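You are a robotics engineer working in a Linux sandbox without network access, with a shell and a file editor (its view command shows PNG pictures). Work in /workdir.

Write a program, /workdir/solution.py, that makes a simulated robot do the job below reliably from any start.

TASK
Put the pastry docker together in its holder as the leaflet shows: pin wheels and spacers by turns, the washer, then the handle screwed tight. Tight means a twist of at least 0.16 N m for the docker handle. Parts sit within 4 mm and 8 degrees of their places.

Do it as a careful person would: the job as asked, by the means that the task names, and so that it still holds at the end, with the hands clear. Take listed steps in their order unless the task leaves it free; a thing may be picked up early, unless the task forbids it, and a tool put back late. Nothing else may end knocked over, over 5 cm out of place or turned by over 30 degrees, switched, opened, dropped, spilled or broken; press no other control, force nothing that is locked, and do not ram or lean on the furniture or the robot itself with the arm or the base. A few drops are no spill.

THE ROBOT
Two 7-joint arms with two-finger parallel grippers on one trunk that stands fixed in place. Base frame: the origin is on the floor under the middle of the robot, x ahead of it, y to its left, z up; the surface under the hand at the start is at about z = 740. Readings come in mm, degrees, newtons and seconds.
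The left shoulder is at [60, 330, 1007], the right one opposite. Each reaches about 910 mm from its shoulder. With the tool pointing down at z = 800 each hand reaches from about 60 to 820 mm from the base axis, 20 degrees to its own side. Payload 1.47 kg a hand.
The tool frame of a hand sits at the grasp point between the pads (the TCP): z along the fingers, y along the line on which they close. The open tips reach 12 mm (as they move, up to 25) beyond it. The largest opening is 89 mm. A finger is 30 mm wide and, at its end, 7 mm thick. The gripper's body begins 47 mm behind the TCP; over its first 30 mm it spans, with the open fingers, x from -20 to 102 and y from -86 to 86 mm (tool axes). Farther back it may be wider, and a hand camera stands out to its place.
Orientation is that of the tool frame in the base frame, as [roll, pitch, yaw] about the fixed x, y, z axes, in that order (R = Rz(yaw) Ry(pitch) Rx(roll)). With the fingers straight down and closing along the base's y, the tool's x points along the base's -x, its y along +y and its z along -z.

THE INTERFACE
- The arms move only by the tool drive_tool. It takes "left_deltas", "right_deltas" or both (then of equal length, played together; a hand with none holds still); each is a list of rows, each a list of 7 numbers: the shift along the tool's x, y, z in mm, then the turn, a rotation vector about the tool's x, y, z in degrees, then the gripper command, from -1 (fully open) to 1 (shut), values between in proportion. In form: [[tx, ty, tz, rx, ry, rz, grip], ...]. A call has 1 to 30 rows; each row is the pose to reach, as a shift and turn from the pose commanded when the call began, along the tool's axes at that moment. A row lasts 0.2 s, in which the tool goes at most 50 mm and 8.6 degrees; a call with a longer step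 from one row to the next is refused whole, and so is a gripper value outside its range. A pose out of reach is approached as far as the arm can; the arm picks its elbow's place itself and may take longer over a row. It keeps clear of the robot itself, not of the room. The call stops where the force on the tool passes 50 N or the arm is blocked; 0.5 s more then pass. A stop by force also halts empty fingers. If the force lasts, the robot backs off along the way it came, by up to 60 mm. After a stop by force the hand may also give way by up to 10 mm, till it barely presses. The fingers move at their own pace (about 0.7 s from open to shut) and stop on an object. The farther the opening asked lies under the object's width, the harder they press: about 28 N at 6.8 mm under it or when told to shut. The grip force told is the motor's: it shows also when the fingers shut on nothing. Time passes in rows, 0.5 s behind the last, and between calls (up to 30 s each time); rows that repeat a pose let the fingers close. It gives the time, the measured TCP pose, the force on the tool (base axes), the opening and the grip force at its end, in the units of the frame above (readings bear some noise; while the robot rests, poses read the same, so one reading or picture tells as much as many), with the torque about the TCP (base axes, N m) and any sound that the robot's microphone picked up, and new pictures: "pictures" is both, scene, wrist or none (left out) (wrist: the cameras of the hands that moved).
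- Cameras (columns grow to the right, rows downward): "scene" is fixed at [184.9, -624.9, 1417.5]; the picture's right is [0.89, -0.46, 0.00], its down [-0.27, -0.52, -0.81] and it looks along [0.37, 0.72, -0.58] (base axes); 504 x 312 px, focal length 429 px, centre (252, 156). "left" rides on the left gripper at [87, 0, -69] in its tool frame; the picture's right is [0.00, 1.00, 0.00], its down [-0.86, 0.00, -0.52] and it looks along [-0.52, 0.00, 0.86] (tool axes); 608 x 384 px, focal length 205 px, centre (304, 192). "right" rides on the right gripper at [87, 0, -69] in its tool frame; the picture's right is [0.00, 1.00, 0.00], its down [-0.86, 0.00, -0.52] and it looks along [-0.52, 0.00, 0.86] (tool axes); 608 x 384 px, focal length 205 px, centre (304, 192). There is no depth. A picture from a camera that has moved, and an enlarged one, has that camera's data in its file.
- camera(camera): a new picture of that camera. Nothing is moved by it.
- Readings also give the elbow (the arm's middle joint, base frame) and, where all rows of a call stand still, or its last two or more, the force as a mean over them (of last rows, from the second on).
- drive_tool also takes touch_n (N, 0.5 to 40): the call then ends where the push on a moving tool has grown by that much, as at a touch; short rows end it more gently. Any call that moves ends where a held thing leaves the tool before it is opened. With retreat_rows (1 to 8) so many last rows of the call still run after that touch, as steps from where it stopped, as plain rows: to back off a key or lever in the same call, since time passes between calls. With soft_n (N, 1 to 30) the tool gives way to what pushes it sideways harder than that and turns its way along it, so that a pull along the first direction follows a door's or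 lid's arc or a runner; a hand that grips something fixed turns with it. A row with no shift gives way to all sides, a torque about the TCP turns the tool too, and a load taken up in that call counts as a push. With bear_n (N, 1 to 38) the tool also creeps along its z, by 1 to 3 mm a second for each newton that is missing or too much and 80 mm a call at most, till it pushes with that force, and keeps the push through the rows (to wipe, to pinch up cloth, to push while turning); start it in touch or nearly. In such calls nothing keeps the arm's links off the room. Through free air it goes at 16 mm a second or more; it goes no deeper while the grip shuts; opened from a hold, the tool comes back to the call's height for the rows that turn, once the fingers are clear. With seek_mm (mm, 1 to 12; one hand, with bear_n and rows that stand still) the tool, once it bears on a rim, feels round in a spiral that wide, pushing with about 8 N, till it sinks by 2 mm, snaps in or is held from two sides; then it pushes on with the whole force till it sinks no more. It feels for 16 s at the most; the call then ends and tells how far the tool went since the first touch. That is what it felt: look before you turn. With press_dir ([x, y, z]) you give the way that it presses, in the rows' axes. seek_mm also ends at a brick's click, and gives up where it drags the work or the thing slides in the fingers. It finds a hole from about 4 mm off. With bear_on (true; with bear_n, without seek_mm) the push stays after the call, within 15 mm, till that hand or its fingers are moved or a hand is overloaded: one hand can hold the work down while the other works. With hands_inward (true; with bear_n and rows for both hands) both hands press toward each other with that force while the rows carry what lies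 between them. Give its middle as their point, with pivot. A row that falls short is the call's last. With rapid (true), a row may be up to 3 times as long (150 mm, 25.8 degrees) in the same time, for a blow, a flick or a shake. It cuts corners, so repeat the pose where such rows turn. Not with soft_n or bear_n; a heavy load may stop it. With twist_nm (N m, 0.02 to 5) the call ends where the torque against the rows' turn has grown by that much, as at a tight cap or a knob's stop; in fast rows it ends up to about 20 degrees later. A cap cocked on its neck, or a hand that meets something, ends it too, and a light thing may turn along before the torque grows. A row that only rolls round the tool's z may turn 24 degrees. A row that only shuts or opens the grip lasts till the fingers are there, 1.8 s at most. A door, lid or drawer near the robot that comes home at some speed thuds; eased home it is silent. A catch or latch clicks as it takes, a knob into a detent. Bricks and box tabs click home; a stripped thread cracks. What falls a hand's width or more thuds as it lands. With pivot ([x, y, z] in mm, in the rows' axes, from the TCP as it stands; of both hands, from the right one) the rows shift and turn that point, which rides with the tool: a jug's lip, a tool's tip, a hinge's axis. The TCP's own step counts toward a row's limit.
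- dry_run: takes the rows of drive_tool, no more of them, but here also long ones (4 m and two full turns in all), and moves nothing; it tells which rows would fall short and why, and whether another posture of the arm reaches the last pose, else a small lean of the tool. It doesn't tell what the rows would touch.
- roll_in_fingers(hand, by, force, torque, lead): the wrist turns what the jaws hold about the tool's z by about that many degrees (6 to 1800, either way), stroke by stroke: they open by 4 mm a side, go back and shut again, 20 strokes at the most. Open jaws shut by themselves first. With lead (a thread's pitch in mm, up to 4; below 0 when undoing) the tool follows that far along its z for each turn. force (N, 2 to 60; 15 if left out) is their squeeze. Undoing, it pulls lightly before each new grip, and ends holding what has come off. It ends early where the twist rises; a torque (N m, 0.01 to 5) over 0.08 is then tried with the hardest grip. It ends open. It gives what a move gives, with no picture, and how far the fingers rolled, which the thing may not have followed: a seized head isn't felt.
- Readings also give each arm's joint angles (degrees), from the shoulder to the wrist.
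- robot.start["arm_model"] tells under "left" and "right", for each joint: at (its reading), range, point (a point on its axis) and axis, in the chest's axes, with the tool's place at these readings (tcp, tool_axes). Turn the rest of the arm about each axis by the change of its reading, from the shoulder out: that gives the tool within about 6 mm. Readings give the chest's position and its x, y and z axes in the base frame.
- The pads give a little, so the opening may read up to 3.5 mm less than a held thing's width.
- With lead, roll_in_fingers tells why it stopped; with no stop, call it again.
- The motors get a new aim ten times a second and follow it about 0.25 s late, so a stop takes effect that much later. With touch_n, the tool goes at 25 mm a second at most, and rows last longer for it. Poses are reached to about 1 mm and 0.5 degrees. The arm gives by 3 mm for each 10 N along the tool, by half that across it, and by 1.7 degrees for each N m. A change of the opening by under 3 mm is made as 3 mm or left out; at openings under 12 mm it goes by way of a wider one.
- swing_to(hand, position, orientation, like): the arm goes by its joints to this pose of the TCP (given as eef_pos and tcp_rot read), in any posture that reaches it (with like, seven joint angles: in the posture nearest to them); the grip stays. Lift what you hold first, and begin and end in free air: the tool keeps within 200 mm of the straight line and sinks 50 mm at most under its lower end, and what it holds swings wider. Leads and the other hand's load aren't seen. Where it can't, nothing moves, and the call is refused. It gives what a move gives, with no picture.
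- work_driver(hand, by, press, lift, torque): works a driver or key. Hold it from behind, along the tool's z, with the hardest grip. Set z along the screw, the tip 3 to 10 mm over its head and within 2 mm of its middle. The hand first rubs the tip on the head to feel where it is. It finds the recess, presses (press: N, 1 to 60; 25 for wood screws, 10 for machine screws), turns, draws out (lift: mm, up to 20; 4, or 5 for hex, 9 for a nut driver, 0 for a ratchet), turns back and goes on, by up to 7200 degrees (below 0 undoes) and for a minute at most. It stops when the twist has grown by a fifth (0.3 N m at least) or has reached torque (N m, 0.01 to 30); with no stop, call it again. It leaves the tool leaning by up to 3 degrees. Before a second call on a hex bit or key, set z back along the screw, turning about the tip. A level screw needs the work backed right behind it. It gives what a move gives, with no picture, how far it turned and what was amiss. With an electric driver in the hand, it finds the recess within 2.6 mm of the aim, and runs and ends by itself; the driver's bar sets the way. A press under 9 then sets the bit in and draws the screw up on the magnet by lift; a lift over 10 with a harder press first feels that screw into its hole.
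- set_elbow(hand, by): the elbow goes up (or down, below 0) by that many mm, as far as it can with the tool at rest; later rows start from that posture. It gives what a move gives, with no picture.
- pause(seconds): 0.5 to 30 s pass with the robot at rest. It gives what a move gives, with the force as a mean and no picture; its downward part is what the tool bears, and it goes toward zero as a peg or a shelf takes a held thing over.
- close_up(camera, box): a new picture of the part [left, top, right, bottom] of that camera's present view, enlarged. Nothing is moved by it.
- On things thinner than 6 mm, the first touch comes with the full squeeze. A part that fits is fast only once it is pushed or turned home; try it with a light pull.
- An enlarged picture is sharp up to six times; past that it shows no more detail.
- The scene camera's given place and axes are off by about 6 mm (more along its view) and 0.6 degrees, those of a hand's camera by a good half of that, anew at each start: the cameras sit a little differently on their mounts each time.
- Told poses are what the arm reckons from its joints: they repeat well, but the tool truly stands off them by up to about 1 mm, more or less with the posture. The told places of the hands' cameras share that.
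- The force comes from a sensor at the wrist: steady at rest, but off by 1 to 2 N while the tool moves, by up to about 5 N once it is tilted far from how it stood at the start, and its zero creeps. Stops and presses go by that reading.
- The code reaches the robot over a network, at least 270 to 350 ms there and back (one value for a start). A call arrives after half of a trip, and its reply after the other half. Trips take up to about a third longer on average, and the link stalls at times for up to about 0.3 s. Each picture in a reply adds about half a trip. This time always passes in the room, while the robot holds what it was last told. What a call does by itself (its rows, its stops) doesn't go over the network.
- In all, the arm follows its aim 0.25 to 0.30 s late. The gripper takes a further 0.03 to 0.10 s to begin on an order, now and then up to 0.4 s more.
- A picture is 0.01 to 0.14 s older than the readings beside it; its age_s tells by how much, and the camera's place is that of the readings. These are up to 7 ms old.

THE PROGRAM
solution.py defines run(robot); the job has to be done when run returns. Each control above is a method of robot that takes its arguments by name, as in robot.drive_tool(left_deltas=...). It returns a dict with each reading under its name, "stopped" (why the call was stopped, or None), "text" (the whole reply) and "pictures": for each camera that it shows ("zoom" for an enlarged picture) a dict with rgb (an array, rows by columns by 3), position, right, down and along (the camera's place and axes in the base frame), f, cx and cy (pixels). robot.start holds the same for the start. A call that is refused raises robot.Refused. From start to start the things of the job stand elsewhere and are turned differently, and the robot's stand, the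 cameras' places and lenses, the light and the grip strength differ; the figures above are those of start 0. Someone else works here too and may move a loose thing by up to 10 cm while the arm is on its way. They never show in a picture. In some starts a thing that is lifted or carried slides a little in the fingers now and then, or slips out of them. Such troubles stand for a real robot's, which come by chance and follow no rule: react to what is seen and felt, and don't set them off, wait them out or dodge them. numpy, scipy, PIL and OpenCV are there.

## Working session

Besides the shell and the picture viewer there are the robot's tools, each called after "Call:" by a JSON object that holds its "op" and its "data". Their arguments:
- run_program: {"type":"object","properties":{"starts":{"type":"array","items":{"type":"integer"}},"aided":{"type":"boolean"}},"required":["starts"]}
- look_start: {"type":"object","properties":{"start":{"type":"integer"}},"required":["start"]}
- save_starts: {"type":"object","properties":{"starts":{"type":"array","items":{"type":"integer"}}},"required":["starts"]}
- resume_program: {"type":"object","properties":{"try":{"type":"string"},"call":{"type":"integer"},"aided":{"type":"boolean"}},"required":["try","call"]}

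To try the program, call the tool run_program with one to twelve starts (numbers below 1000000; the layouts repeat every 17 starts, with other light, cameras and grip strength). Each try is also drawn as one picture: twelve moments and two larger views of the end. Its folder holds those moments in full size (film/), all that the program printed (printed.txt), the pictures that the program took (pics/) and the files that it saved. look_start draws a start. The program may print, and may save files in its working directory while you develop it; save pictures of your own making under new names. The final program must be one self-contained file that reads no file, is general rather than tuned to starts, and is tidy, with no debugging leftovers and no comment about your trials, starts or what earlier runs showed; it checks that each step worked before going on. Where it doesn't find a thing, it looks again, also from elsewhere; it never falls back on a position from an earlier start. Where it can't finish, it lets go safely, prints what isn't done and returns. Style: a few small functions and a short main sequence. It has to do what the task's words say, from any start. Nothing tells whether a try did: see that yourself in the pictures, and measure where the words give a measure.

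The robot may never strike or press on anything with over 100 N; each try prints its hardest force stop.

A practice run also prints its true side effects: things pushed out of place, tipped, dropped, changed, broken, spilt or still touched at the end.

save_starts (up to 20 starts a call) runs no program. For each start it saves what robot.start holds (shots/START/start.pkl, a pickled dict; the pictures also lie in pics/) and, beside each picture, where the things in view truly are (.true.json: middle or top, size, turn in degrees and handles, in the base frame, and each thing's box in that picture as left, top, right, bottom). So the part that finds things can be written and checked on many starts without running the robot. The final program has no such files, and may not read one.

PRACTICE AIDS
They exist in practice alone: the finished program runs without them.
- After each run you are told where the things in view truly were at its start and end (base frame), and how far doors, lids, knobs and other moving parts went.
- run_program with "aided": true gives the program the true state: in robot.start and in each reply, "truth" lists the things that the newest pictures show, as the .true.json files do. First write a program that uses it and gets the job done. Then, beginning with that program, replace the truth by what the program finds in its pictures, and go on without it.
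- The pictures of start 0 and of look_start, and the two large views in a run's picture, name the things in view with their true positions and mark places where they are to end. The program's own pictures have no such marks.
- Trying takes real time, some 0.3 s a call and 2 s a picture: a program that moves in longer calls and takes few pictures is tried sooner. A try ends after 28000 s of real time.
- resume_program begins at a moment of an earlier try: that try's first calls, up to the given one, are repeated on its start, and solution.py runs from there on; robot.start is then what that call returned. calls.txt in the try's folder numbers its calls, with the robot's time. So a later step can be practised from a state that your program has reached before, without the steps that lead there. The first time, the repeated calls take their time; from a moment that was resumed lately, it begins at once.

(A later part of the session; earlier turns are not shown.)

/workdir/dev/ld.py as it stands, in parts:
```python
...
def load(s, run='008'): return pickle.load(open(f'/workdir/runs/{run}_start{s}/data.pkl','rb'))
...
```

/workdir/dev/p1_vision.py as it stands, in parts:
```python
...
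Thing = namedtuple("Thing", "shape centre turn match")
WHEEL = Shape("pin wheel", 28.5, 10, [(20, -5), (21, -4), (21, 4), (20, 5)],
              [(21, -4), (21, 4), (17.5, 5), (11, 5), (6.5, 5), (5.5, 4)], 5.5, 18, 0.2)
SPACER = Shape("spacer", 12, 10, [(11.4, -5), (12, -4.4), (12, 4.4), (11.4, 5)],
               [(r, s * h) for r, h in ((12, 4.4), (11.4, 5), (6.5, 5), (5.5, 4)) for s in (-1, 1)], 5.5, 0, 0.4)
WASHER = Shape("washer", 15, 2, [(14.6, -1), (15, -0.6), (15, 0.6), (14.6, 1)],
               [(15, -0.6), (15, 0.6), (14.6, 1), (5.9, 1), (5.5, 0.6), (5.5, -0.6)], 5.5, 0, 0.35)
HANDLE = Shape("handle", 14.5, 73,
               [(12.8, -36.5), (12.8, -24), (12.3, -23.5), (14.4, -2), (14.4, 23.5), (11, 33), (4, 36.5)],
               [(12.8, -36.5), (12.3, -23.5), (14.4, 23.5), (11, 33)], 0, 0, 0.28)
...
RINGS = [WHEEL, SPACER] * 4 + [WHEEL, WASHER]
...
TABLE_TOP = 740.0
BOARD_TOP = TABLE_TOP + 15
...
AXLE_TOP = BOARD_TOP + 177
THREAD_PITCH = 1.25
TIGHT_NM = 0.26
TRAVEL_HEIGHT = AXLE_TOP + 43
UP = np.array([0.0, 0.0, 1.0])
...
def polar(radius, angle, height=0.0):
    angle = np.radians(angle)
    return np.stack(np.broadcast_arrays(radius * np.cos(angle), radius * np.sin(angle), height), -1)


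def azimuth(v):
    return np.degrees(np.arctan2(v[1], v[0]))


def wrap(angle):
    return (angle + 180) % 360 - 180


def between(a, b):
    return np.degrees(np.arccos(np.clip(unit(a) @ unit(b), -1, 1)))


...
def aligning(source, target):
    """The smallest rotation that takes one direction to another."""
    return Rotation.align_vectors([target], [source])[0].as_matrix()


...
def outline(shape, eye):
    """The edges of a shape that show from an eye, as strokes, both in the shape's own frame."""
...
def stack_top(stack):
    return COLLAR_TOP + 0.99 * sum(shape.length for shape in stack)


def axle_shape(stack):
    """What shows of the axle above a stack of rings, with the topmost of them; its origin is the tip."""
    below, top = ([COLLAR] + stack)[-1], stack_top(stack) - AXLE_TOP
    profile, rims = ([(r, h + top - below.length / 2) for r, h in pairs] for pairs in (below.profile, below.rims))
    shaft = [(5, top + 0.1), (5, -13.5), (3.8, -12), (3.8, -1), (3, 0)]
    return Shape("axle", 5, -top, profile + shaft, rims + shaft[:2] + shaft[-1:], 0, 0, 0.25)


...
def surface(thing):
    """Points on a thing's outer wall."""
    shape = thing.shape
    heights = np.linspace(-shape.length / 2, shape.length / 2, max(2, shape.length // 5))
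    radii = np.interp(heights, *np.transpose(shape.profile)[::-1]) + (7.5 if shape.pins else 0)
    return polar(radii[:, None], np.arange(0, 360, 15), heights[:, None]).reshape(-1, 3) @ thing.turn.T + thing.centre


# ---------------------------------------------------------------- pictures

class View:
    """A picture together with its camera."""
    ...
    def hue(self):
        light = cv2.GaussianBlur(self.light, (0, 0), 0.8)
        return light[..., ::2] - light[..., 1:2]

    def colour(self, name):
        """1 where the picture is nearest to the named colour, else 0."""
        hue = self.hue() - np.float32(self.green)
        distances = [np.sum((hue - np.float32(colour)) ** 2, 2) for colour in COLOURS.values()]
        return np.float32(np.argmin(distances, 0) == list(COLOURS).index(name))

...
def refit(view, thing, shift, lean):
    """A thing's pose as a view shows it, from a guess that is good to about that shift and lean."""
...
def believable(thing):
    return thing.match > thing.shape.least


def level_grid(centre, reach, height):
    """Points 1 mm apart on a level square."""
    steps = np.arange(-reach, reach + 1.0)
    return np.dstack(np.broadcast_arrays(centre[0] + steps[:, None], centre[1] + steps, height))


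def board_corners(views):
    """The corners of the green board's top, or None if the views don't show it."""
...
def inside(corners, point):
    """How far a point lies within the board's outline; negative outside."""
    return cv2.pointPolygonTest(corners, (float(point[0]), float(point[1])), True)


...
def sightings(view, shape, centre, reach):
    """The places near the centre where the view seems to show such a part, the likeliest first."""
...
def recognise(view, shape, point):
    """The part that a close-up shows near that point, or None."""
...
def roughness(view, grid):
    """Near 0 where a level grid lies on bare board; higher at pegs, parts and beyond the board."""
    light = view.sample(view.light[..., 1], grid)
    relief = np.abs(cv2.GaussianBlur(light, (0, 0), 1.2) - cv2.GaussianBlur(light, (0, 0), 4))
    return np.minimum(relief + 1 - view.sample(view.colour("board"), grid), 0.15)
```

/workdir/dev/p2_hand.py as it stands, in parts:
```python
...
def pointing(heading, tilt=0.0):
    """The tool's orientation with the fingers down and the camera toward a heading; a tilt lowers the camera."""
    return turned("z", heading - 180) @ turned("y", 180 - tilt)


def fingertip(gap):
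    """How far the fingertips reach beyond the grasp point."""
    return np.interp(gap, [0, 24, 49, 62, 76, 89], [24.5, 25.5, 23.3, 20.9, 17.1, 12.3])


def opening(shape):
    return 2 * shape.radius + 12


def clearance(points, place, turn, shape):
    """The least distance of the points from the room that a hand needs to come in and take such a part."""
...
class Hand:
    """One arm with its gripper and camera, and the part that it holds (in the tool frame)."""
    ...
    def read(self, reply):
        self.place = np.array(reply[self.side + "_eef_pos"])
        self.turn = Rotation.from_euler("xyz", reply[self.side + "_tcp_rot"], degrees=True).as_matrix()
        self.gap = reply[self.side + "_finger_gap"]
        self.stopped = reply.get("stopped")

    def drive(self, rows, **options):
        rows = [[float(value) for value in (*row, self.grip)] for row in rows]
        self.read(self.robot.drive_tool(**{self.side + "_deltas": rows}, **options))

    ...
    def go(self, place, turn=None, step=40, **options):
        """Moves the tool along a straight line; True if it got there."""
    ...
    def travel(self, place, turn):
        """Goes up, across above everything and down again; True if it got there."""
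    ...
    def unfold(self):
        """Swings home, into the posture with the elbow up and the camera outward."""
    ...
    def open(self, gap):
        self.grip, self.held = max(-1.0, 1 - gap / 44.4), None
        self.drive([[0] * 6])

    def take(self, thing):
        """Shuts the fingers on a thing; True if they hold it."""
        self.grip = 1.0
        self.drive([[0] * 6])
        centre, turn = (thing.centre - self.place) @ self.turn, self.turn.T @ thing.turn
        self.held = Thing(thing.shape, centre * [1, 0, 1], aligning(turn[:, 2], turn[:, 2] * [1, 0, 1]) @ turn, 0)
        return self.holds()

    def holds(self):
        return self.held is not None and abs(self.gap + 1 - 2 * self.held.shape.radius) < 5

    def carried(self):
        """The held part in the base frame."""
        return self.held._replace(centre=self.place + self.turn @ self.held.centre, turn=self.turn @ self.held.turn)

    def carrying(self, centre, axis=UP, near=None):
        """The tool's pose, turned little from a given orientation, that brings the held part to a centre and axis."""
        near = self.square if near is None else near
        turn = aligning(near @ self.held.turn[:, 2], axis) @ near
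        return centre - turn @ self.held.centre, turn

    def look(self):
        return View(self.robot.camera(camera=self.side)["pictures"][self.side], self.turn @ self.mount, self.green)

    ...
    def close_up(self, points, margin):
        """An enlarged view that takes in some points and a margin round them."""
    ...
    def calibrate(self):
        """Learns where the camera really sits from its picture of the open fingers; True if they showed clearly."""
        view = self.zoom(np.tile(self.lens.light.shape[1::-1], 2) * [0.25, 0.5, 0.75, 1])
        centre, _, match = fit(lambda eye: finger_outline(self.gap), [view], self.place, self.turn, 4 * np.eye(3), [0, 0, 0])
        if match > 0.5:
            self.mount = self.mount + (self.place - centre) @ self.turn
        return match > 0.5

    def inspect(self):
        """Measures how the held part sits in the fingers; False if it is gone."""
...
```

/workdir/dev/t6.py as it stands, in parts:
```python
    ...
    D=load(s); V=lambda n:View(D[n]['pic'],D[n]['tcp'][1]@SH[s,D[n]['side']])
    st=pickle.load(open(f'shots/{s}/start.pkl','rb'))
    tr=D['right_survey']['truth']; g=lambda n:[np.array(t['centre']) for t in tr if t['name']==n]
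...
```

```bash
cd /workdir && cat > dev/p3_job.py <<'EOF'


# ---------------------------------------------------------------- the bench

class Stuck(Exception):
    """A step that could not be done."""


class Bench:
    """The hands, and what is known of the board, the axle and the rings on it."""

    def __init__(self, robot):
        self.robot = robot
        self.hands = [Hand(robot, side) for side in ("left", "right")]
        self.corners, self.tip, self.stack = None, None, []
        self.snags = np.zeros((0, 3))

    def lookout(self, hand, ahead=0, outward=190, height=1000):
        return hand.travel(np.r_[self.tip[0] + ahead, self.tip[1], height] + outward * hand.out, hand.square)

    def sight_axle(self, hand, doubt=2.0):
        """Renews the place of the axle's tip; True if the hand's camera shows it."""
        shape = axle_shape(self.stack)
        view = hand.close_up([self.tip, self.tip - shape.length * UP], 22 + 2 * doubt)
        tip, _, match = fit(lambda eye: outline(shape, eye), [view], self.tip, np.eye(3), np.diag([doubt, doubt, 0]), [0.3, 0.3, 0])
        seen = match > shape.least and np.linalg.norm(tip - self.tip) < 4 * doubt
        self.tip = tip if seen else self.tip
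        return seen

    def docker(self):
        """Points round the holder, the stack and the axle, with some room to spare."""
        heights = np.arange(BOARD_TOP, AXLE_TOP + 5, 6)
        radii = np.select([heights < BOARD_TOP + 48, heights < stack_top(self.stack) + 3], [46, 34], 12)
        return polar(radii[:, None], np.arange(0, 360, 15), heights[:, None]).reshape(-1, 3) + self.tip * [1, 1, 0]

    def leaflet(self):
        """Points on the slope behind the board where the leaflet may stand."""
        rise, across = np.meshgrid(np.arange(0, 260, 8), np.arange(-450, 450, 12))
        return np.dstack([self.corners[:, 0].max() + 20 + 0.45 * rise, self.tip[1] + across, TABLE_TOP + rise]).reshape(-1, 3)

    def floor(self, point):
        return BOARD_TOP if inside(self.corners, point) > -20 else TABLE_TOP


def find_axle(bench):
    """Finds the board and the axle in its middle, and gets to know the hands' cameras."""
    for hand in bench.hands:
        hand.unfold()
    views = [View(bench.robot.start["pictures"]["scene"])]
    for ahead in (0, 120, -80):
        for hand in bench.hands:
            hand.travel(hand.home + [ahead, 0, 0], hand.square)
            views.append(hand.look())
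        bench.corners = board_corners(views)
        if bench.corners is not None:
            break
    else:
        raise Stuck("the board was not found")
    bench.tip = np.r_[bench.corners.mean(0), AXLE_TOP]
    for hand in bench.hands:
        for ahead in (0, -70, 50):
            bench.lookout(hand, ahead)
            if hand.calibrate():
                break
        view = hand.look()
        hand.green = np.median(view.hue()[view.colour("board") > 0], 0)
    if not any(bench.lookout(hand, ahead) and bench.sight_axle(hand, doubt)
               for ahead, doubt in ((0, 7), (-60, 14), (40, 25)) for hand in bench.hands):
        raise Stuck("the axle was not found")


def search(bench, shape):
    """Yields (hand, part, points of its neighbours), looking first on the board and then all round."""
    for number, post in enumerate([(0, 190), (0, 190), (-110, 130), (-40, 350, 1030), (60, 250, 1050), (-220, 260, 1030)]):
        for hand in list(bench.hands):
            bench.lookout(hand, *post)
            view = hand.look()
            points = [point for point in sightings(view, shape, bench.tip, 520)
                      if (point - bench.tip) @ hand.out > -15 and np.hypot(*(point - bench.tip)[:2]) > 40
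                      and inside(bench.corners, point) > (-300 if number else -12)]
            for point in points[:6]:
                thing = recognise(hand.close_up(point, shape.length / 2 + shape.radius + 16), shape, point)
                if thing:
                    yield hand, thing, neighbours(hand, view, thing)


def neighbours(hand, view, thing):
    """Points on the other parts that a view shows round a thing."""
    others = []
    for shape in (WHEEL, SPACER, WASHER, HANDLE):
        for point in sightings(view, shape, thing.centre, 170 if shape is HANDLE else 110):
            if shape is HANDLE and thing.shape is not HANDLE:
                others.append(recognise(hand.close_up(point, 65), shape, point))
            elif shape is not HANDLE and np.linalg.norm(point - thing.centre) > thing.shape.radius + shape.radius - 8:
                others.append(Thing(shape, point, np.eye(3), 0))
    return np.concatenate([np.zeros((0, 3))] + [surface(other) for other in others if other])


# ---------------------------------------------------------------- picking up and setting down

def lies_on_side(thing):
    return between(thing.turn[:, 2] * np.sign(thing.turn[2, 2]), UP) > 45


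def grasp_pose(bench, thing, heading, tilt, offset):
    """The tool's pose that has the fingertips down beside a thing, offset from its middle toward the camera."""
    axis, gap = thing.turn[:, 2], opening(thing.shape)
    if lies_on_side(thing):
        heading += wrap(2 * (azimuth(axis) - heading)) / 2
    turn = pointing(heading, tilt)
    towards = axis * np.sign(axis @ turn[:, 0]) if lies_on_side(thing) else polar(1, heading)
    middle, floor = thing.centre + offset * towards, bench.floor(thing.centre)
    lowest = max(middle[2] - 11.5, floor + 2) if middle[2] > floor + 6.5 else floor - 2
    depth = (middle[2] - lowest - 15 * abs(turn[2, 0])) / -turn[2, 2]
    return middle + (depth - fingertip(gap)) * turn[:, 2], turn


def plan_grasp(bench, hand, thing, around):
    """The best (heading, tilt, offset) at which to take a thing, or None if the hand can't."""
    axis, lying = thing.turn[:, 2], lies_on_side(thing)
    if lying:
        choices = [(azimuth(axis) + way, tilt, offset) for way in (0, 180) for tilt in (0, -25, -50) for offset in range(-20, 21, 4)
                   if abs(offset) < 0.35 * thing.shape.length + 1]
    else:
        choices = [(heading, tilt, offset) for heading in range(0, 360, 15) for tilt in ((0, 8, 16) if thing.shape.pins else (0,))
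                   for offset in ((0,) if thing.shape is HANDLE else (0, -6, 6))]
    docker, leaflet, around = bench.docker(), bench.leaflet(), np.r_[around, bench.snags]

    def cost(choice):
        heading, tilt, offset = choice
        place, turn = grasp_pose(bench, thing, *choice)
        strain = max(hand.strain(place, turn), hand.strain(np.r_[place[:2], TRAVEL_HEIGHT], turn))
        if strain > 1 or clearance(docker, place, turn, thing.shape) < 0:
            return np.inf
        crowding = max(0, 5 - clearance(around, place, turn, thing.shape)) + max(0, -clearance(leaflet, place, turn, thing.shape)) / 5
        if lying:
            rights_it = tilt == -50 and (thing.shape is not HANDLE or axis @ turn[:, 0] < 0)
            return crowding + 2 * strain + abs(offset) / 8 + (0 if rights_it else 4 + abs(tilt) / 50)
        strain += hand.strain(bench.tip + 42 * UP - 0.55 * thing.shape.radius * hand.out, pointing(azimuth(hand.out), tilt))
        skew = max(0, abs(between(turn[:, 1], axis) - 90) - 3)
        return crowding + 2 * strain + skew / 3 + abs(offset) / 5 + tilt / 16 + abs(wrap(heading - azimuth(hand.out))) / 60

    best = min(choices, key=cost)
    return best if cost(best) < np.inf else None


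def pick(bench, hand, thing, choice):
    """Takes a thing up, after a second look from just above it; True if the hand holds it."""
    place, turn = grasp_pose(bench, thing, *choice)
    hand.grip = 1 - opening(thing.shape) / 44.4
    if not hand.travel(place - 58 * turn[:, 2], turn):
        return False
    view = hand.close_up(surface(thing), 18)
    seen = max((refit(view, thing, *doubt) for doubt in ((2.5, 4), (6, 10))), key=lambda thing: thing.match)
    if not believable(seen) or np.linalg.norm(seen.centre - thing.centre) > 16:
        return False
    place, turn = grasp_pose(bench, seen, *choice)
    hand.go(place - 40 * turn[:, 2], turn, step=15, touch_n=8)
    if not hand.stopped:
        hand.go(place, turn, step=4, touch_n=5)
    if np.linalg.norm(hand.place - place) < 6 and hand.take(seen):
        hand.go(hand.place + 25 * UP, step=8)
        if hand.holds():
            bench.snags = np.r_[bench.snags, polar(8, np.arange(0, 360, 45), BOARD_TOP + 8) + seen.centre * [1, 1, 0]]
            return True
    else:
        ends = np.array([[x, y * (hand.gap / 2 + 4), fingertip(hand.gap) - 4] for x in (-8, 8) for y in (-1, 1)])
        bench.snags = np.r_[bench.snags, hand.place + ends @ hand.turn.T]
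    hand.open(opening(thing.shape))
    hand.go(place - 58 * turn[:, 2], step=15)
    return False


def fetch(bench, shape):
    """Finds and picks up a part of that shape; gives the hand that holds it."""
    for _ in range(6):
        for finder, thing, around in search(bench, shape):
            plans = ((hand, plan_grasp(bench, hand, thing, around)) for hand in sorted(bench.hands, key=lambda hand: hand is not finder))
            hand, choice = next((plan for plan in plans if plan[1]), (None, None))
            if hand:
                break
        else:
            raise Stuck(f"no {shape.name} was found within reach")
        bench.hands.sort(key=lambda other: other is hand)
        idle = bench.hands[0]
        if np.hypot(*(idle.place - thing.centre)[:2]) < 280 or shape is HANDLE:
            idle.travel(idle.home, idle.square)
        if pick(bench, hand, thing, choice):
            return hand
        hand.grip = -1.0
        bench.lookout(hand)
    raise Stuck(f"the {shape.name} could not be picked up")


def bare_spot(bench, hand):
    """The place on the hand's half of the board that has the most room for a part and the fingers."""
    liked = bench.tip + 200 * hand.out - [20, 0, 0]
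    grid = level_grid(liked, 150, BOARD_TOP + 4)
    hand.travel(np.r_[liked[:2], TRAVEL_HEIGHT] - 70 * hand.out, hand.square)
    rough = roughness(hand.close_up(grid[::300, ::300].reshape(-1, 3), 0), grid)
    for x, y in np.int_(bench.snags[:, :2] - grid[0, 0, :2]):
        cv2.circle(rough, (int(y), int(x)), 2, 0.15, -1)
    cost = cv2.blur(cv2.dilate(rough, np.ones((85, 65))), (13, 13)) + np.linalg.norm((grid - liked)[..., :2], axis=2) / 2500
    cost[(grid - bench.tip) @ hand.out < 140] = np.inf
    return np.r_[grid.reshape(-1, 3)[np.argmin(cost), :2], BOARD_TOP]


def set_down(bench, hand):
    """Stands the held part on the board if its hold allows that, or else lays it down with its top end outward."""
    spot = bare_spot(bench, hand)
    if hand.inspect():
        shape, axis = hand.held.shape, hand.held.turn[:, 2]
        if axis[2] < -0.65 or shape is not HANDLE:
            place, turn = hand.carrying(spot + shape.length / 2 * UP)
        else:
            place, turn = hand.carrying(spot + shape.radius * UP, hand.out, pointing(azimuth(hand.out * axis[0])))
        if hand.travel(place + 22 * UP, turn) and hand.inspect():
            place, turn = hand.carrying(hand.carried().centre, turn @ axis, turn)
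            hand.go(place, turn)
            hand.go(place - 32 * UP, turn, step=2.5, touch_n=3)
    hand.open(55)
    hand.go(hand.place - 60 * hand.turn[:, 2], step=15)
    hand.grip = -1.0


# ---------------------------------------------------------------- the assembly

def put_on(bench, hand):
    """Lowers the held part onto the axle as far as it goes; True if the tip is in its bore."""
    shape = hand.held.shape
    end = bench.tip + shape.length / 2 * UP
    axis = UP * (1 if shape is HANDLE else -np.sign(hand.held.turn[2, 2]))
    for attempt in range(4):
        if not hand.travel(*hand.carrying(end + 19 * UP - 0.55 * shape.radius * hand.out, axis)) and hand.stopped:
            return False
        if not hand.inspect():
            return False
        bench.sight_axle(hand)
        end = bench.tip + shape.length / 2 * UP
        hand.go(*hand.carrying(end + 6 * UP, axis))
        place, turn = hand.carrying(end, axis)
        hand.go(place + 3 * UP, turn)
        lowest = np.r_[place[:2], AXLE_TOP - 38]
        hand.go(lowest, turn, step=1.5 if shape is HANDLE else 4, touch_n=6)
        if attempt and hand.holds() and hand.place[2] > place[2] - 3.5:
            hand.drive([[0] * 6] * 5, bear_n=8, seek_mm=5, press_dir=(-UP @ hand.turn).tolist())
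            hand.go(np.r_[hand.place[:2], lowest[2]], step=2, touch_n=6)
        if not hand.holds():
            return False
        if hand.place[2] < place[2] - 3.5:
            return True
        hand.go(hand.place + 12 * UP)
    return False


def on_axle(bench, hand, shape):
    """A part of that shape as it sits on top of the stack, or None if there is none."""
    seat = Thing(shape, np.r_[bench.tip[:2], stack_top(bench.stack) + shape.length / 2], np.eye(3), 0)
    hand.grip = -1.0
    bench.lookout(hand, 0, 70 + shape.length, TRAVEL_HEIGHT + shape.length / 2)
    view = hand.close_up(surface(seat), 16)
    pose = fit(lambda eye: outline(shape, eye), [view], seat.centre, seat.turn, np.diag([1.2, 1.2, 2.5]), [1.5, 1.5, 8 * bool(shape.pins)])
    thing = Thing(shape, *pose)
    return thing if believable(thing) and np.linalg.norm(thing.centre - seat.centre) < 9 else None


def seated(bench, thing):
    return thing and abs(thing.centre[2] - stack_top(bench.stack) - thing.shape.length / 2) < 3.5 and between(thing.turn[:, 2], UP) < 7


def tamp(bench, hand):
    """Runs the fingertips down the axle, to push down a ring that has caught on it."""
    hand.grip = 1 - 17 / 44.4
    if hand.travel(bench.tip + 36 * UP, hand.square):
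        hand.go(bench.tip - 38 * UP, step=3, touch_n=10)


def mount_ring(bench, shape):
    for _ in range(5):
        hand = fetch(bench, shape)
        threaded = put_on(bench, hand)
        if hand.holds() and not threaded:
            set_down(bench, hand)
        else:
            hand.open(opening(shape))
        ring = on_axle(bench, hand, shape)
        if (threaded or ring) and not seated(bench, ring):
            tamp(bench, hand)
            ring = on_axle(bench, hand, shape)
        bench.lookout(hand)
        if seated(bench, ring):
            bench.stack.append(shape)
            return
        if threaded or ring:
            break
    raise Stuck(f"the {shape.name} could not be seated on the axle")


def screw(bench, hand):
    """Turns the handle on until the twist rises; True if it did."""
    for _ in range(5):
        hand.held = None
        hand.read(bench.robot.roll_in_fingers(hand=hand.side, by=1800, force=15, torque=TIGHT_NM, lead=THREAD_PITCH))
        if hand.stopped:
            break
    tight = "twist" in (hand.stopped or "")
    hand.open(89)
    hand.go(np.r_[hand.place[:2], AXLE_TOP + 72], hand.square, step=10)
    return tight


def mount_handle(bench):
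    for _ in range(9):
        hand = fetch(bench, HANDLE)
        if hand.inspect() and between(hand.held.turn[:, 2], -UP) < 7 and put_on(bench, hand):
            tight = screw(bench, hand)
            if tight and seated(bench, on_axle(bench, hand, HANDLE)):
                return
            raise Stuck("the handle is on the axle but not screwed tight")
        if hand.holds():
            set_down(bench, hand)
    raise Stuck("the handle could not be put on the axle")


def withdraw(bench):
    """Sets down whatever is still held and takes both hands away."""
    for hand in bench.hands:
        if hand.holds():
            set_down(bench, hand)
        hand.grip = -1.0
        hand.travel(hand.home, hand.square)


def run(robot):
    bench = Bench(robot)
    try:
        find_axle(bench)
        for shape in RINGS:
            mount_ring(bench, shape)
        mount_handle(bench)
        print("The pastry docker is put together and its handle is tight.")
    except (Stuck, robot.Refused) as trouble:
        missing = [shape.name for shape in RINGS[len(bench.stack):]] + ["handle"]
        print(f"Not finished: {trouble}. Still to be fitted: {', '.join(missing)}.")
    withdraw(bench)
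EOF
cat > dev/tail.py <<'EOF'


# ================================================================ development logging (not in the final program)
import pickle as _pk, time as _tm, traceback as _tb, os as _os
from PIL import Image as _Im
_LOG = dict(truth=None, t=0, n=0, calls=0, all={})
_NAMES = {"pin wheel": "pin wheel", "spacer": "spacer", "washer": "brass washer", "handle": "docker handle", "axle": "docker axle"}
np.set_printoptions(precision=1, suppress=True, linewidth=200)


def _say(*a):
    print("[%d %.0fs]" % (_LOG["calls"], _LOG["t"]), *a, flush=True)


class _Spy:
    def __init__(self, robot):
        self._r, self.start, self.Refused = robot, robot.start, robot.Refused

    def __getattr__(self, name):
        def call(**kw):
            try:
                r = getattr(self._r, name)(**kw)
            except self._r.Refused as e:
                _say("REFUSED", name, e)
                raise
            _LOG["calls"] += 1
            _LOG["t"] = r.get("time", _LOG["t"])
            if r.get("truth") is not None and r.get("pictures"):
                _LOG["truth"] = r["truth"]
            if r.get("pictures"):
                _LOG["pic"] = list(r["pictures"].values())[0]
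            extra = [l for l in r["text"].split("\n") if l and not l.startswith(("left_", "right_", "chest", "time", "left joints", "right joints"))]
            if name in ("drive_tool", "roll_in_fingers", "swing_to") and extra:
                side = kw.get("hand") or ("left" if "left_deltas" in kw else "right")
                _say("   ", name, side, r[side + "_eef_pos"], "gap", r[side + "_finger_gap"], [e[:110] for e in extra])
            return r
        return call


def _err(thing):
    T = [t for t in _LOG["truth"] or [] if t["name"] == _NAMES[thing.shape.name]]
    if not T:
        return ""
    t = min(T, key=lambda t: np.linalg.norm(thing.centre - t["centre"]))
    return "err %s truetilt %s" % (thing.centre - t["centre"], t["tilt"])


def _show(thing):
    if thing is None:
        return "None"
    a = thing.turn[:, 2]
    return "%s %s tilt %.1f az %.0f match %.2f %s" % (thing.shape.name, thing.centre, between(a, UP), azimuth(a), thing.match, _err(thing))


def _keep(tag, view, thing, **more):
    _LOG["n"] += 1
    im = np.uint8(np.clip(np.exp(view.light) - 10 + .5, 0, 255))
    _os.makedirs("dbg", exist_ok=True)
    name = "dbg/%03d_%s" % (_LOG["calls"], tag)
    _pk.dump(dict(jpg=cv2.imencode(".png", im)[1], eye=view.eye, axes=view.axes, f=view.focal, middle=view.middle, green=view.green, truth=_LOG["truth"],
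                  thing=None if thing is None else (tuple(thing.shape), thing.centre, thing.turn, thing.match), **more), open(name + ".pkl", "wb"))


_close_up, _look = Hand.close_up, Hand.look
def _cu(self, *a):
    _LOG["view"] = _close_up(self, *a)
    return _LOG["view"]
def _lk(self):
    v = _look(self)
    _keep("look_" + self.side, v, None)
    return v
Hand.close_up, Hand.look = _cu, _lk


def _wrap(owner, name, after):
    inner = getattr(owner, name) if owner else globals()[name]
    def outer(*a, **k):
        r = inner(*a, **k)
        after(r, *a)
        return r
    setattr(owner, name, outer) if owner else globals().__setitem__(name, outer)


_go = Hand.go
def _g(self, place, turn=None, *a, **k):
    r = _go(self, place, turn, *a, **k)
    if not r and not self.stopped:
        _say("    SHORT", self.side, place, self.place, "turn off", None if turn is None else round(np.degrees(Rotation.from_matrix(self.turn.T @ turn).magnitude()), 1))
    return r
Hand.go = _g
_wrap(None, "recognise", lambda r, v, sh, p: (_say("  recognise", sh.name, p, "->", _show(r)), _keep("rec", v, r, point=p, shape=sh.name)))
_wrap(None, "plan_grasp", lambda r, b, h, *a: _say("  plan", h.side, r))
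_wrap(None, "pick", lambda r, b, h, t, c: _say("  pick", r, "gap", h.gap))
_wrap(Hand, "take", lambda r, h, t: (_say("  take", r, h.place, "gap", h.gap, _show(t)), _keep("pre", _LOG["view"], t)))
_wrap(Hand, "calibrate", lambda r, h: _say("  calibrate", h.side, r, h.mount))
_wrap(Hand, "inspect", lambda r, h: (_say("  inspect", r, "gap", h.gap, _show(h.carried()) if r else "", h.held.centre if r else ""), r and _keep("held", _LOG["view"], h.carried())))
_fit = fit
def fit(*a):
    _LOG["fit"] = _fit(*a)
    return _LOG["fit"]
_wrap(Bench, "sight_axle", lambda r, b, h, *a: (_say("  axle", r, _show(Thing(axle_shape(b.stack), *_LOG["fit"]))), _keep("axle", _LOG["view"], Thing(axle_shape(b.stack), *_LOG["fit"]))))
_wrap(None, "put_on", lambda r, b, h: _say("  put_on", r, h.place))
_wrap(None, "on_axle", lambda r, b, h, sh: (_say("  on_axle", r is not None, _show(Thing(sh, *_LOG["fit"]))), _keep("seat", _LOG["view"], Thing(sh, *_LOG["fit"]), level=len(b.stack), tip=b.tip)))
_wrap(None, "bare_spot", lambda r, b, h: (_say("  spot", r - b.tip), _keep("spot", _LOG["view"], None, spot=r, tip=b.tip)))
_wrap(None, "set_down", lambda r, b, h: _say("  set_down", h.place))
_wrap(None, "tamp", lambda r, b, h: _say("  TAMP", h.place))
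_wrap(None, "mount_ring", lambda r, b, sh: _say("RING", len(b.stack), sh.name, "cpu %.0f" % _tm.process_time()))
_wrap(None, "screw", lambda r, b, h: _say("  screw", r))
_run = run


def run(robot):
    try:
        _run(_Spy(robot))
    except Exception:
        print(_tb.format_exc())
EOF
cat > dev/mk.sh <<'EOF'
#!/bin/sh
cd /workdir
cat dev/p1_vision.py dev/p2_hand.py dev/p3_job.py > dev/clean.py
if [ "$1" = clean ]; then cp dev/clean.py solution.py; else cat dev/clean.py dev/tail.py $1 > solution.py; fi
python -c "import ast;ast.parse(open('solution.py').read())" && wc -l solution.py
EOF
chmod +x dev/mk.sh; dev/mk.sh; python -m pyflakes dev/clean.py 2>/dev/null | head
```

```text
956 solution.py
```

```bash
cd /workdir && cat > dev/t11.py <<'EOF'
import sys,time,json,glob,pickle; sys.path.insert(0,'dev')
from clean import *
np.set_printoptions(precision=1,suppress=True,linewidth=220)
class R: pass
SH={'pin wheel':WHEEL,'spacer':SPACER,'brass washer':WASHER,'docker handle':HANDLE}
for s in range(17):
    r=R(); r.start=pickle.load(open(f'shots/{s}/start.pkl','rb'))
    T={}
    for f in glob.glob(f'shots/{s}/pics/*.true.json'):
        for t in json.load(open(f))['things']: T[t['name'],tuple(t['centre'])]=t
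    T=list(T.values()); b=Bench(r)
    ax=[t for t in T if t['name']=='docker axle'][0]['centre']; b.tip=np.r_[ax[:2],932.]
    b.corners=np.float32(b.tip[:2]+[[-140,-280],[140,-280],[140,280],[-140,280]])
    P=[]
    for t in T:
        if t['name'] in SH:
            a=polar(np.sin(np.radians(t['tilt'])),t['yaw']-90,np.cos(np.radians(t['tilt'])))
            if t['name']=='docker handle' and t['tilt']>45:
                own=b.tip[:2]+[75,-210]
                if s in (2,3,5,6,9,15): a[:2]*=-1
            P.append(Thing(SH[t['name']],np.array(t['centre']),aligning(UP,a),1))
    out=[]; t0=time.time()
    for sh in RINGS+[HANDLE]:
        c=[p for p in P if p.shape is sh]
        if not c: out.append('missing'); continue
        th=c[0]; P=[p for p in P if p is not th]
        around=np.concatenate([np.zeros((0,3))]+[surface(p) for p in P])
        h=b.hands[0] if sh is WHEEL else b.hands[1]
        ch=plan_grasp(b,h,th,around)
        if ch:
            pl,tu=grasp_pose(b,th,*ch); out.append('%s%s c%.0f'%(sh.name[:2],tuple(int(x) for x in ch),clearance(around,pl,tu,sh))+(' leaf %.0f at %s'%(clearance(b.leaflet(),pl,tu,sh),th.centre-b.tip) if sh is HANDLE else ''))
        else: out.append('NONE')
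        if sh is not HANDLE: b.stack.append(sh)
    print(s,ax[:2],'%.1fs'%(time.time()-t0),' '.join(out).replace(', ',','))
EOF
python dev/t11.py
```

```text
0 [590.0, -20.0] 1.3s pi(90,0,0) c19 sp(270,0,0) c22 pi(90,0,0) c19 sp(270,0,0) c22 pi(90,0,0) c19 sp(270,0,0) c26 pi(90,0,0) c19 sp(270,0,0) c10 pi(90,0,0) c100 wa(270,0,0) c45 ha(29,0,0) c100 leaf 24 at [  36. -220. -164.]
1 [590.0, 30.0] 1.4s pi(90,0,0) c19 sp(270,0,0) c22 pi(90,0,0) c19 sp(270,0,0) c22 pi(90,0,0) c19 sp(270,0,0) c26 pi(90,0,0) c19 sp(270,0,0) c30 pi(90,0,0) c100 wa(270,0,0) c17 ha(-13,-25,0) c100 leaf 18 at [ 110. -167. -164.]Traceback (most recent call last):
  File "/workdir/dev/t11.py", line 12, in <module>
    ax=[t for t in T if t['name']=='docker axle'][0]['centre']; b.tip=np.r_[ax[:2],932.]
       ~~~~~~~~~~~~~~~~~~~~~~~~~~~~~~~~~~~~~~~~~~^^^
IndexError: list index out of range
```

```bash
cd /workdir && sed -i "s/ax=\[t for t in T if t\['name'\]=='docker axle'\]\[0\]/ax=[t for t in T if t['name']=='green prep board'][0]/" dev/t11.py && python dev/t11.py
```

```text
0 [590.0, -20.0] 1.3s pi(90,0,0) c19 sp(270,0,0) c22 pi(90,0,0) c19 sp(270,0,0) c22 pi(90,0,0) c19 sp(270,0,0) c26 pi(90,0,0) c19 sp(270,0,0) c10 pi(90,0,0) c100 wa(270,0,0) c45 ha(29,0,0) c100 leaf 24 at [  36. -220. -164.]
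1 [590.0, 30.0] 1.3s pi(90,0,0) c19 sp(270,0,0) c22 pi(90,0,0) c19 sp(270,0,0) c22 pi(90,0,0) c19 sp(270,0,0) c26 pi(90,0,0) c19 sp(270,0,0) c30 pi(90,0,0) c100 wa(270,0,0) c17 ha(-13,-25,0) c100 leaf 18 at [ 110. -167. -164.]Traceback (most recent call last):
  File "/workdir/dev/t11.py", line 12, in <module>
    ax=[t for t in T if t['name']=='green prep board'][0]['centre']; b.tip=np.r_[ax[:2],932.]
       ~~~~~~~~~~~~~~~~~~~~~~~~~~~~~~~~~~~~~~~~~~~~~~~^^^
IndexError: list index out of range
```

```bash
cd /workdir && ls shots/2/pics shots/1/pics; for f in shots/2/pics/*.true.json; do echo $f; head -c 400 $f; echo; done
```

```text
shots/1/pics:
000_left.json
000_left.png
000_left.true.json
000_right.json
000_right.png
000_right.true.json
000_scene.json
000_scene.png
000_scene.true.json

shots/2/pics:
000_left.json
000_left.png
000_left.true.json
000_right.json
000_right.png
000_right.true.json
000_scene.json
000_scene.png
000_scene.true.json
shots/2/pics/000_left.true.json
{"time_s": 0.0, "things": [{"name": "pin wheel", "centre": [725.0, 195.0, 767.0], "size": [57.0, 57.0, 10.0], "yaw": -90.0, "tilt": 0, "foot_top_z": [762.0, 772.0], "box": [297, 252, 317, 267]}, {"name": "spacer", "centre": [555.0, -130.0, 764.0], "size": [24.0, 24.0, 10.0], "yaw": -90.0, "tilt": 0, "foot_top_z": [759.0, 769.0], "box": [169, 206, 181, 216]}, {"name": "pin wheel", "centre": [725.0,
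shots/2/pics/000_right.true.json
{"time_s": 0.0, "things": [{"name": "pin wheel", "centre": [725.0, 195.0, 767.0], "size": [57.0, 57.0, 10.0], "yaw": -90.0, "tilt": 0, "foot_top_z": [762.0, 772.0], "box": [563, 241, 588, 256]}, {"name": "spacer", "centre": [555.0, -130.0, 764.0], "size": [24.0, 24.0, 10.0], "yaw": -90.0, "tilt": 0, "foot_top_z": [759.0, 769.0], "box": [481, 192, 495, 202]}, {"name": "pin wheel", "centre": [725.0,
shots/2/pics/000_scene.true.json
{"time_s": 0.0, "things": [{"name": "pin wheel", "centre": [725.0, 195.0, 767.0], "size": [57.0, 57.0, 10.0], "yaw": -90.0, "tilt": 0, "foot_top_z": [762.0, 772.0], "box": [245, 127, 263, 141]}, {"name": "spacer", "centre": [555.0, -130.0, 764.0], "size": [24.0, 24.0, 10.0], "yaw": -90.0, "tilt": 0, "foot_top_z": [759.0, 769.0], "box": [281, 229, 291, 239]}, {"name": "pin wheel", "centre": [725.0,
```

```bash
cd /workdir && python - <<'EOF'
import json,glob
for s in range(17):
    T={}
    for f in glob.glob(f'shots/{s}/pics/*.true.json'):
        for t in json.load(open(f))['things']: T[t['name'],tuple(t['centre'])]=t
    from collections import Counter
    print(s,dict(Counter(k[0] for k in T)))
EOF
sed -i "s/ax=\[t for t in T if t\['name'\]=='green prep board'\]\[0\]\['centre'\]/ax=np.array([t for t in T if t['name']=='brass washer'][0]['centre'])+[-65,110,0]/" dev/t11.py && python dev/t11.py
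```

```text
0 {'pin wheel': 5, 'spacer': 4, 'brass washer': 1, 'docker handle': 1, 'docker axle': 1, 'green prep board': 1}
1 {'pin wheel': 5, 'spacer': 4, 'brass washer': 1, 'docker handle': 1, 'docker axle': 1, 'green prep board': 1}
2 {'pin wheel': 5, 'spacer': 4, 'brass washer': 1, 'docker handle': 1}
3 {'pin wheel': 5, 'spacer': 4, 'brass washer': 1, 'docker handle': 1, 'docker axle': 1}
4 {'pin wheel': 5, 'spacer': 4, 'brass washer': 1, 'docker handle': 1, 'docker axle': 1, 'green prep board': 1}
5 {'pin wheel': 5, 'spacer': 4, 'brass washer': 1, 'docker handle': 1, 'docker axle': 1, 'green prep board': 1}
6 {'pin wheel': 5, 'spacer': 4, 'brass washer': 1, 'docker handle': 1, 'docker axle': 1}
7 {'pin wheel': 5, 'spacer': 4, 'brass washer': 1, 'docker handle': 1, 'docker axle': 1, 'green prep board': 1}
8 {'pin wheel': 5, 'spacer': 4, 'brass washer': 1, 'docker handle': 1, 'docker axle': 1, 'green prep board': 1}
9 {'pin wheel': 5, 'spacer': 4, 'brass washer': 1, 'docker handle': 1, 'docker axle': 1, 'green prep board': 1}
10 {'pin wheel': 5, 'spacer': 4, 'brass washer': 1, 'docker handle': 1, 'docker axle': 1, 'green prep board': 1}
11 {'pin wheel': 5, 'spacer': 4, 'brass washer': 1, 'docker handle': 1, 'docker axle': 1, 'green prep board': 1}
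12 {'pin wheel': 5, 'spacer': 4, 'brass washer': 1, 'docker handle': 1, 'docker axle': 1, 'green prep board': 1}
13 {'pin wheel': 5, 'spacer': 4, 'brass washer': 1, 'docker handle': 1, 'docker axle': 1, 'green prep board': 1}
14 {'pin wheel': 5, 'spacer': 4, 'brass washer': 1, 'docker handle': 1, 'docker axle': 1, 'green prep board': 1}
15 {'pin wheel': 5, 'spacer': 4, 'brass washer': 1, 'docker handle': 1}
16 {'pin wheel': 5, 'spacer': 4, 'brass washer': 1, 'docker handle': 1, 'docker axle': 1, 'green prep board': 1}
0 [590. -20.] 1.3s pi(90,0,0) c19 sp(270,0,0) c22 pi(90,0,0) c19 sp(270,0,0) c22 pi(90,0,0) c19 sp(270,0,0) c26 pi(90,0,0) c19 sp(270,0,0) c10 pi(90,0,0) c100 wa(270,0,0) c45 ha(29,0,0) c100 leaf 24 at [  36. -220. -164.]
1 [590.  30.] 1.4s pi(90,0,0) c19 sp(270,0,0) c22 pi(90,0,0) c19 sp(270,0,0) c22 pi(90,0,0) c19 sp(270,0,0) c26 pi(90,0,0) c19 sp(270,0,0) c30 pi(90,0,0) c100 wa(270,0,0) c17 ha(-13,-25,0) c100 leaf 18 at [ 110. -167. -164.]
2 [640. -20.] 1.2s pi(105,8,0) c16 sp(270,0,0) c22 pi(105,16,0) c14 sp(270,0,0) c22 pi(90,8,0) c20 sp(270,0,0) c26 pi(90,8,0) c16 sp(270,0,0) c30 pi(90,8,0) c100 wa(270,0,0) c45 ha(12,-50,0) c100 leaf 40 at [ 105. -221. -163.]
3 [ 590. -120.] 1.1s pi(90,16,0) c16 sp(270,0,0) c22 pi(90,16,0) c16 sp(270,0,0) c22 pi(90,16,0) c18 sp(270,0,0) c5 pi(90,16,0) c13 sp(0,0,-6) c3 pi(90,16,0) c100 wa(270,0,0) c11 ha(94,-50,0) c100 leaf 66 at [   9. -167. -164.]
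4 [590. -20.] 1.2s pi(90,0,0) c19 sp(270,0,0) c22 pi(90,0,0) c19 sp(270,0,0) c22 pi(90,0,0) c19 sp(270,0,0) c26 pi(90,0,0) c19 sp(270,0,0) c30 pi(90,0,0) c100 wa(270,0,0) c45 ha(-20,-25,0) c100 leaf 2 at [ 132. -200. -164.]
5 [590. -20.] 1.2s pi(90,0,0) c19 sp(270,0,0) c22 pi(90,0,0) c19 sp(270,0,0) c22 pi(90,0,0) c19 sp(270,0,0) c26 pi(90,0,0) c19 sp(270,0,0) c30 pi(90,0,0) c100 wa(270,0,0) c8 ha(307,-25,-4) c100 leaf -4 at [ 135. -157. -164.]
6 [590. -20.] 1.1s pi(90,0,0) c19 sp(270,0,0) c22 pi(90,0,0) c19 sp(270,0,0) c22 pi(90,0,0) c19 sp(270,0,0) c26 pi(90,0,0) c19 sp(270,0,0) c30 pi(90,0,0) c100 wa(270,0,0) c17 ha(341,-50,0) c100 leaf 7 at [ 154. -168. -168.]
7 [640. -70.] 1.0s pi(105,16,0) c14 sp(270,0,0) c22 pi(120,16,0) c14 sp(270,0,0) c20 pi(90,16,0) c18 sp(270,0,0) c26 pi(90,16,0) c13 sp(270,0,0) c12 pi(90,16,0) c100 wa(270,0,0) c45 ha(304,-50,0) c100 leaf 84 at [  18. -234. -164.]
8 [590. -20.] 1.3s pi(90,0,0) c19 sp(270,0,0) c22 pi(90,0,0) c19 sp(270,0,0) c22 pi(90,0,0) c19 sp(270,0,0) c26 pi(90,0,0) c19 sp(270,0,0) c30 pi(90,0,0) c100 wa(270,0,0) c14 ha(15,-25,0) c100 leaf 5 at [ 128. -157. -164.]
9 [ 590. -120.] 1.2s pi(90,16,0) c16 sp(270,0,0) c22 pi(90,16,0) c16 sp(270,0,0) c22 pi(90,16,0) c18 sp(270,0,0) c26 pi(90,16,0) c13 sp(270,0,0) c30 pi(90,16,0) c100 wa(270,0,0) c45 ha(96,-50,0) c100 leaf -10 at [ 110. -231. -164.]
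10 [590. -70.] 1.3s pi(90,8,0) c17 sp(270,0,0) c22 pi(90,8,0) c17 sp(270,0,0) c22 pi(90,8,0) c20 sp(270,0,0) c21 pi(90,8,0) c16 sp(30,0,-6) c6 pi(90,8,0) c100 wa(270,0,0) c21 ha(339,-50,0) c100 leaf 80 at [  30. -173. -163.]
11 [590. -20.] 1.3s pi(90,0,0) c19 sp(270,0,0) c22 pi(90,0,0) c19 sp(270,0,0) c22 pi(90,0,0) c19 sp(270,0,0) c26 pi(90,0,0) c19 sp(270,0,0) c30 pi(90,0,0) c100 wa(270,0,0) c45 ha(237,0,0) c100 leaf 15 at [  95. -223. -164.]
12 [590. -20.] 1.3s pi(90,0,0) c19 sp(270,0,0) c22 pi(90,0,0) c19 sp(270,0,0) c22 pi(90,0,0) c19 sp(270,0,0) c7 pi(90,0,0) c19 sp(270,0,0) c7 pi(90,0,0) c100 wa(0,0,0) c12 ha(270,0,0) c100 leaf 42 at [  75. -210. -141.]
13 [590. -20.] 1.3s pi(90,0,0) c19 sp(270,0,0) c22 pi(90,0,0) c19 sp(270,0,0) c22 pi(90,0,0) c19 sp(270,0,0) c26 pi(90,0,0) c19 sp(270,0,0) c8 pi(90,0,0) c100 wa(270,0,0) c45 ha(9,-50,0) c100 leaf 88 at [  36. -209. -164.]
14 [590. -70.] 1.2s pi(90,8,0) c17 sp(270,0,0) c22 pi(90,8,0) c17 sp(270,0,0) c22 pi(90,8,0) c20 sp(270,0,0) c25 pi(90,8,0) c16 sp(270,0,0) c12 pi(90,8,0) c100 wa(270,0,0) c25 ha(330,-50,0) c100 leaf 46 at [  81. -181. -164.]
15 [590.  80.] 1.2s pi(90,0,0) c19 sp(270,0,0) c22 pi(90,0,0) c19 sp(270,0,0) c22 pi(90,0,0) c19 sp(270,0,0) c10 pi(90,0,0) c19 sp(270,0,0) c12 pi(90,0,0) c100 wa(270,0,-6) c4 ha(122,0,0) c100 leaf 28 at [  71. -156. -163.]
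16 [590. -20.] 1.1s pi(90,0,0) c19 sp(270,0,0) c22 pi(90,0,0) c19 sp(270,0,0) c22 pi(90,0,0) c19 sp(270,0,0) c26 pi(90,0,0) c19 sp(270,0,0) c11 pi(90,0,0) c100 wa(270,0,0) c24 ha(52,-50,0) c100 leaf 52 at [  69. -191. -164.]
```

```bash
cd /workdir && python - <<'EOF'
s=open('dev/p3_job.py').read()
s=s.replace('''            rights_it = tilt == -50 and (thing.shape is not HANDLE or axis @ turn[:, 0] < 0)
            return crowding + 2 * strain + abs(offset) / 8 + (0 if rights_it else 4 + abs(tilt) / 50)
''','''            if tilt == -50 and thing.shape is HANDLE and axis @ turn[:, 0] > 0:
                return np.inf
            return crowding + 2 * strain + abs(offset) / 8 + (0 if tilt == -50 else 4 + abs(tilt) / 50)
''')
s=s.replace("cost[(grid - bench.tip) @ hand.out < 140] = np.inf","cost[(grid - bench.tip) @ hand.out < 175] = np.inf")
open('dev/p3_job.py','w').write(s)
EOF
dev/mk.sh
```

```text
957 solution.py
```

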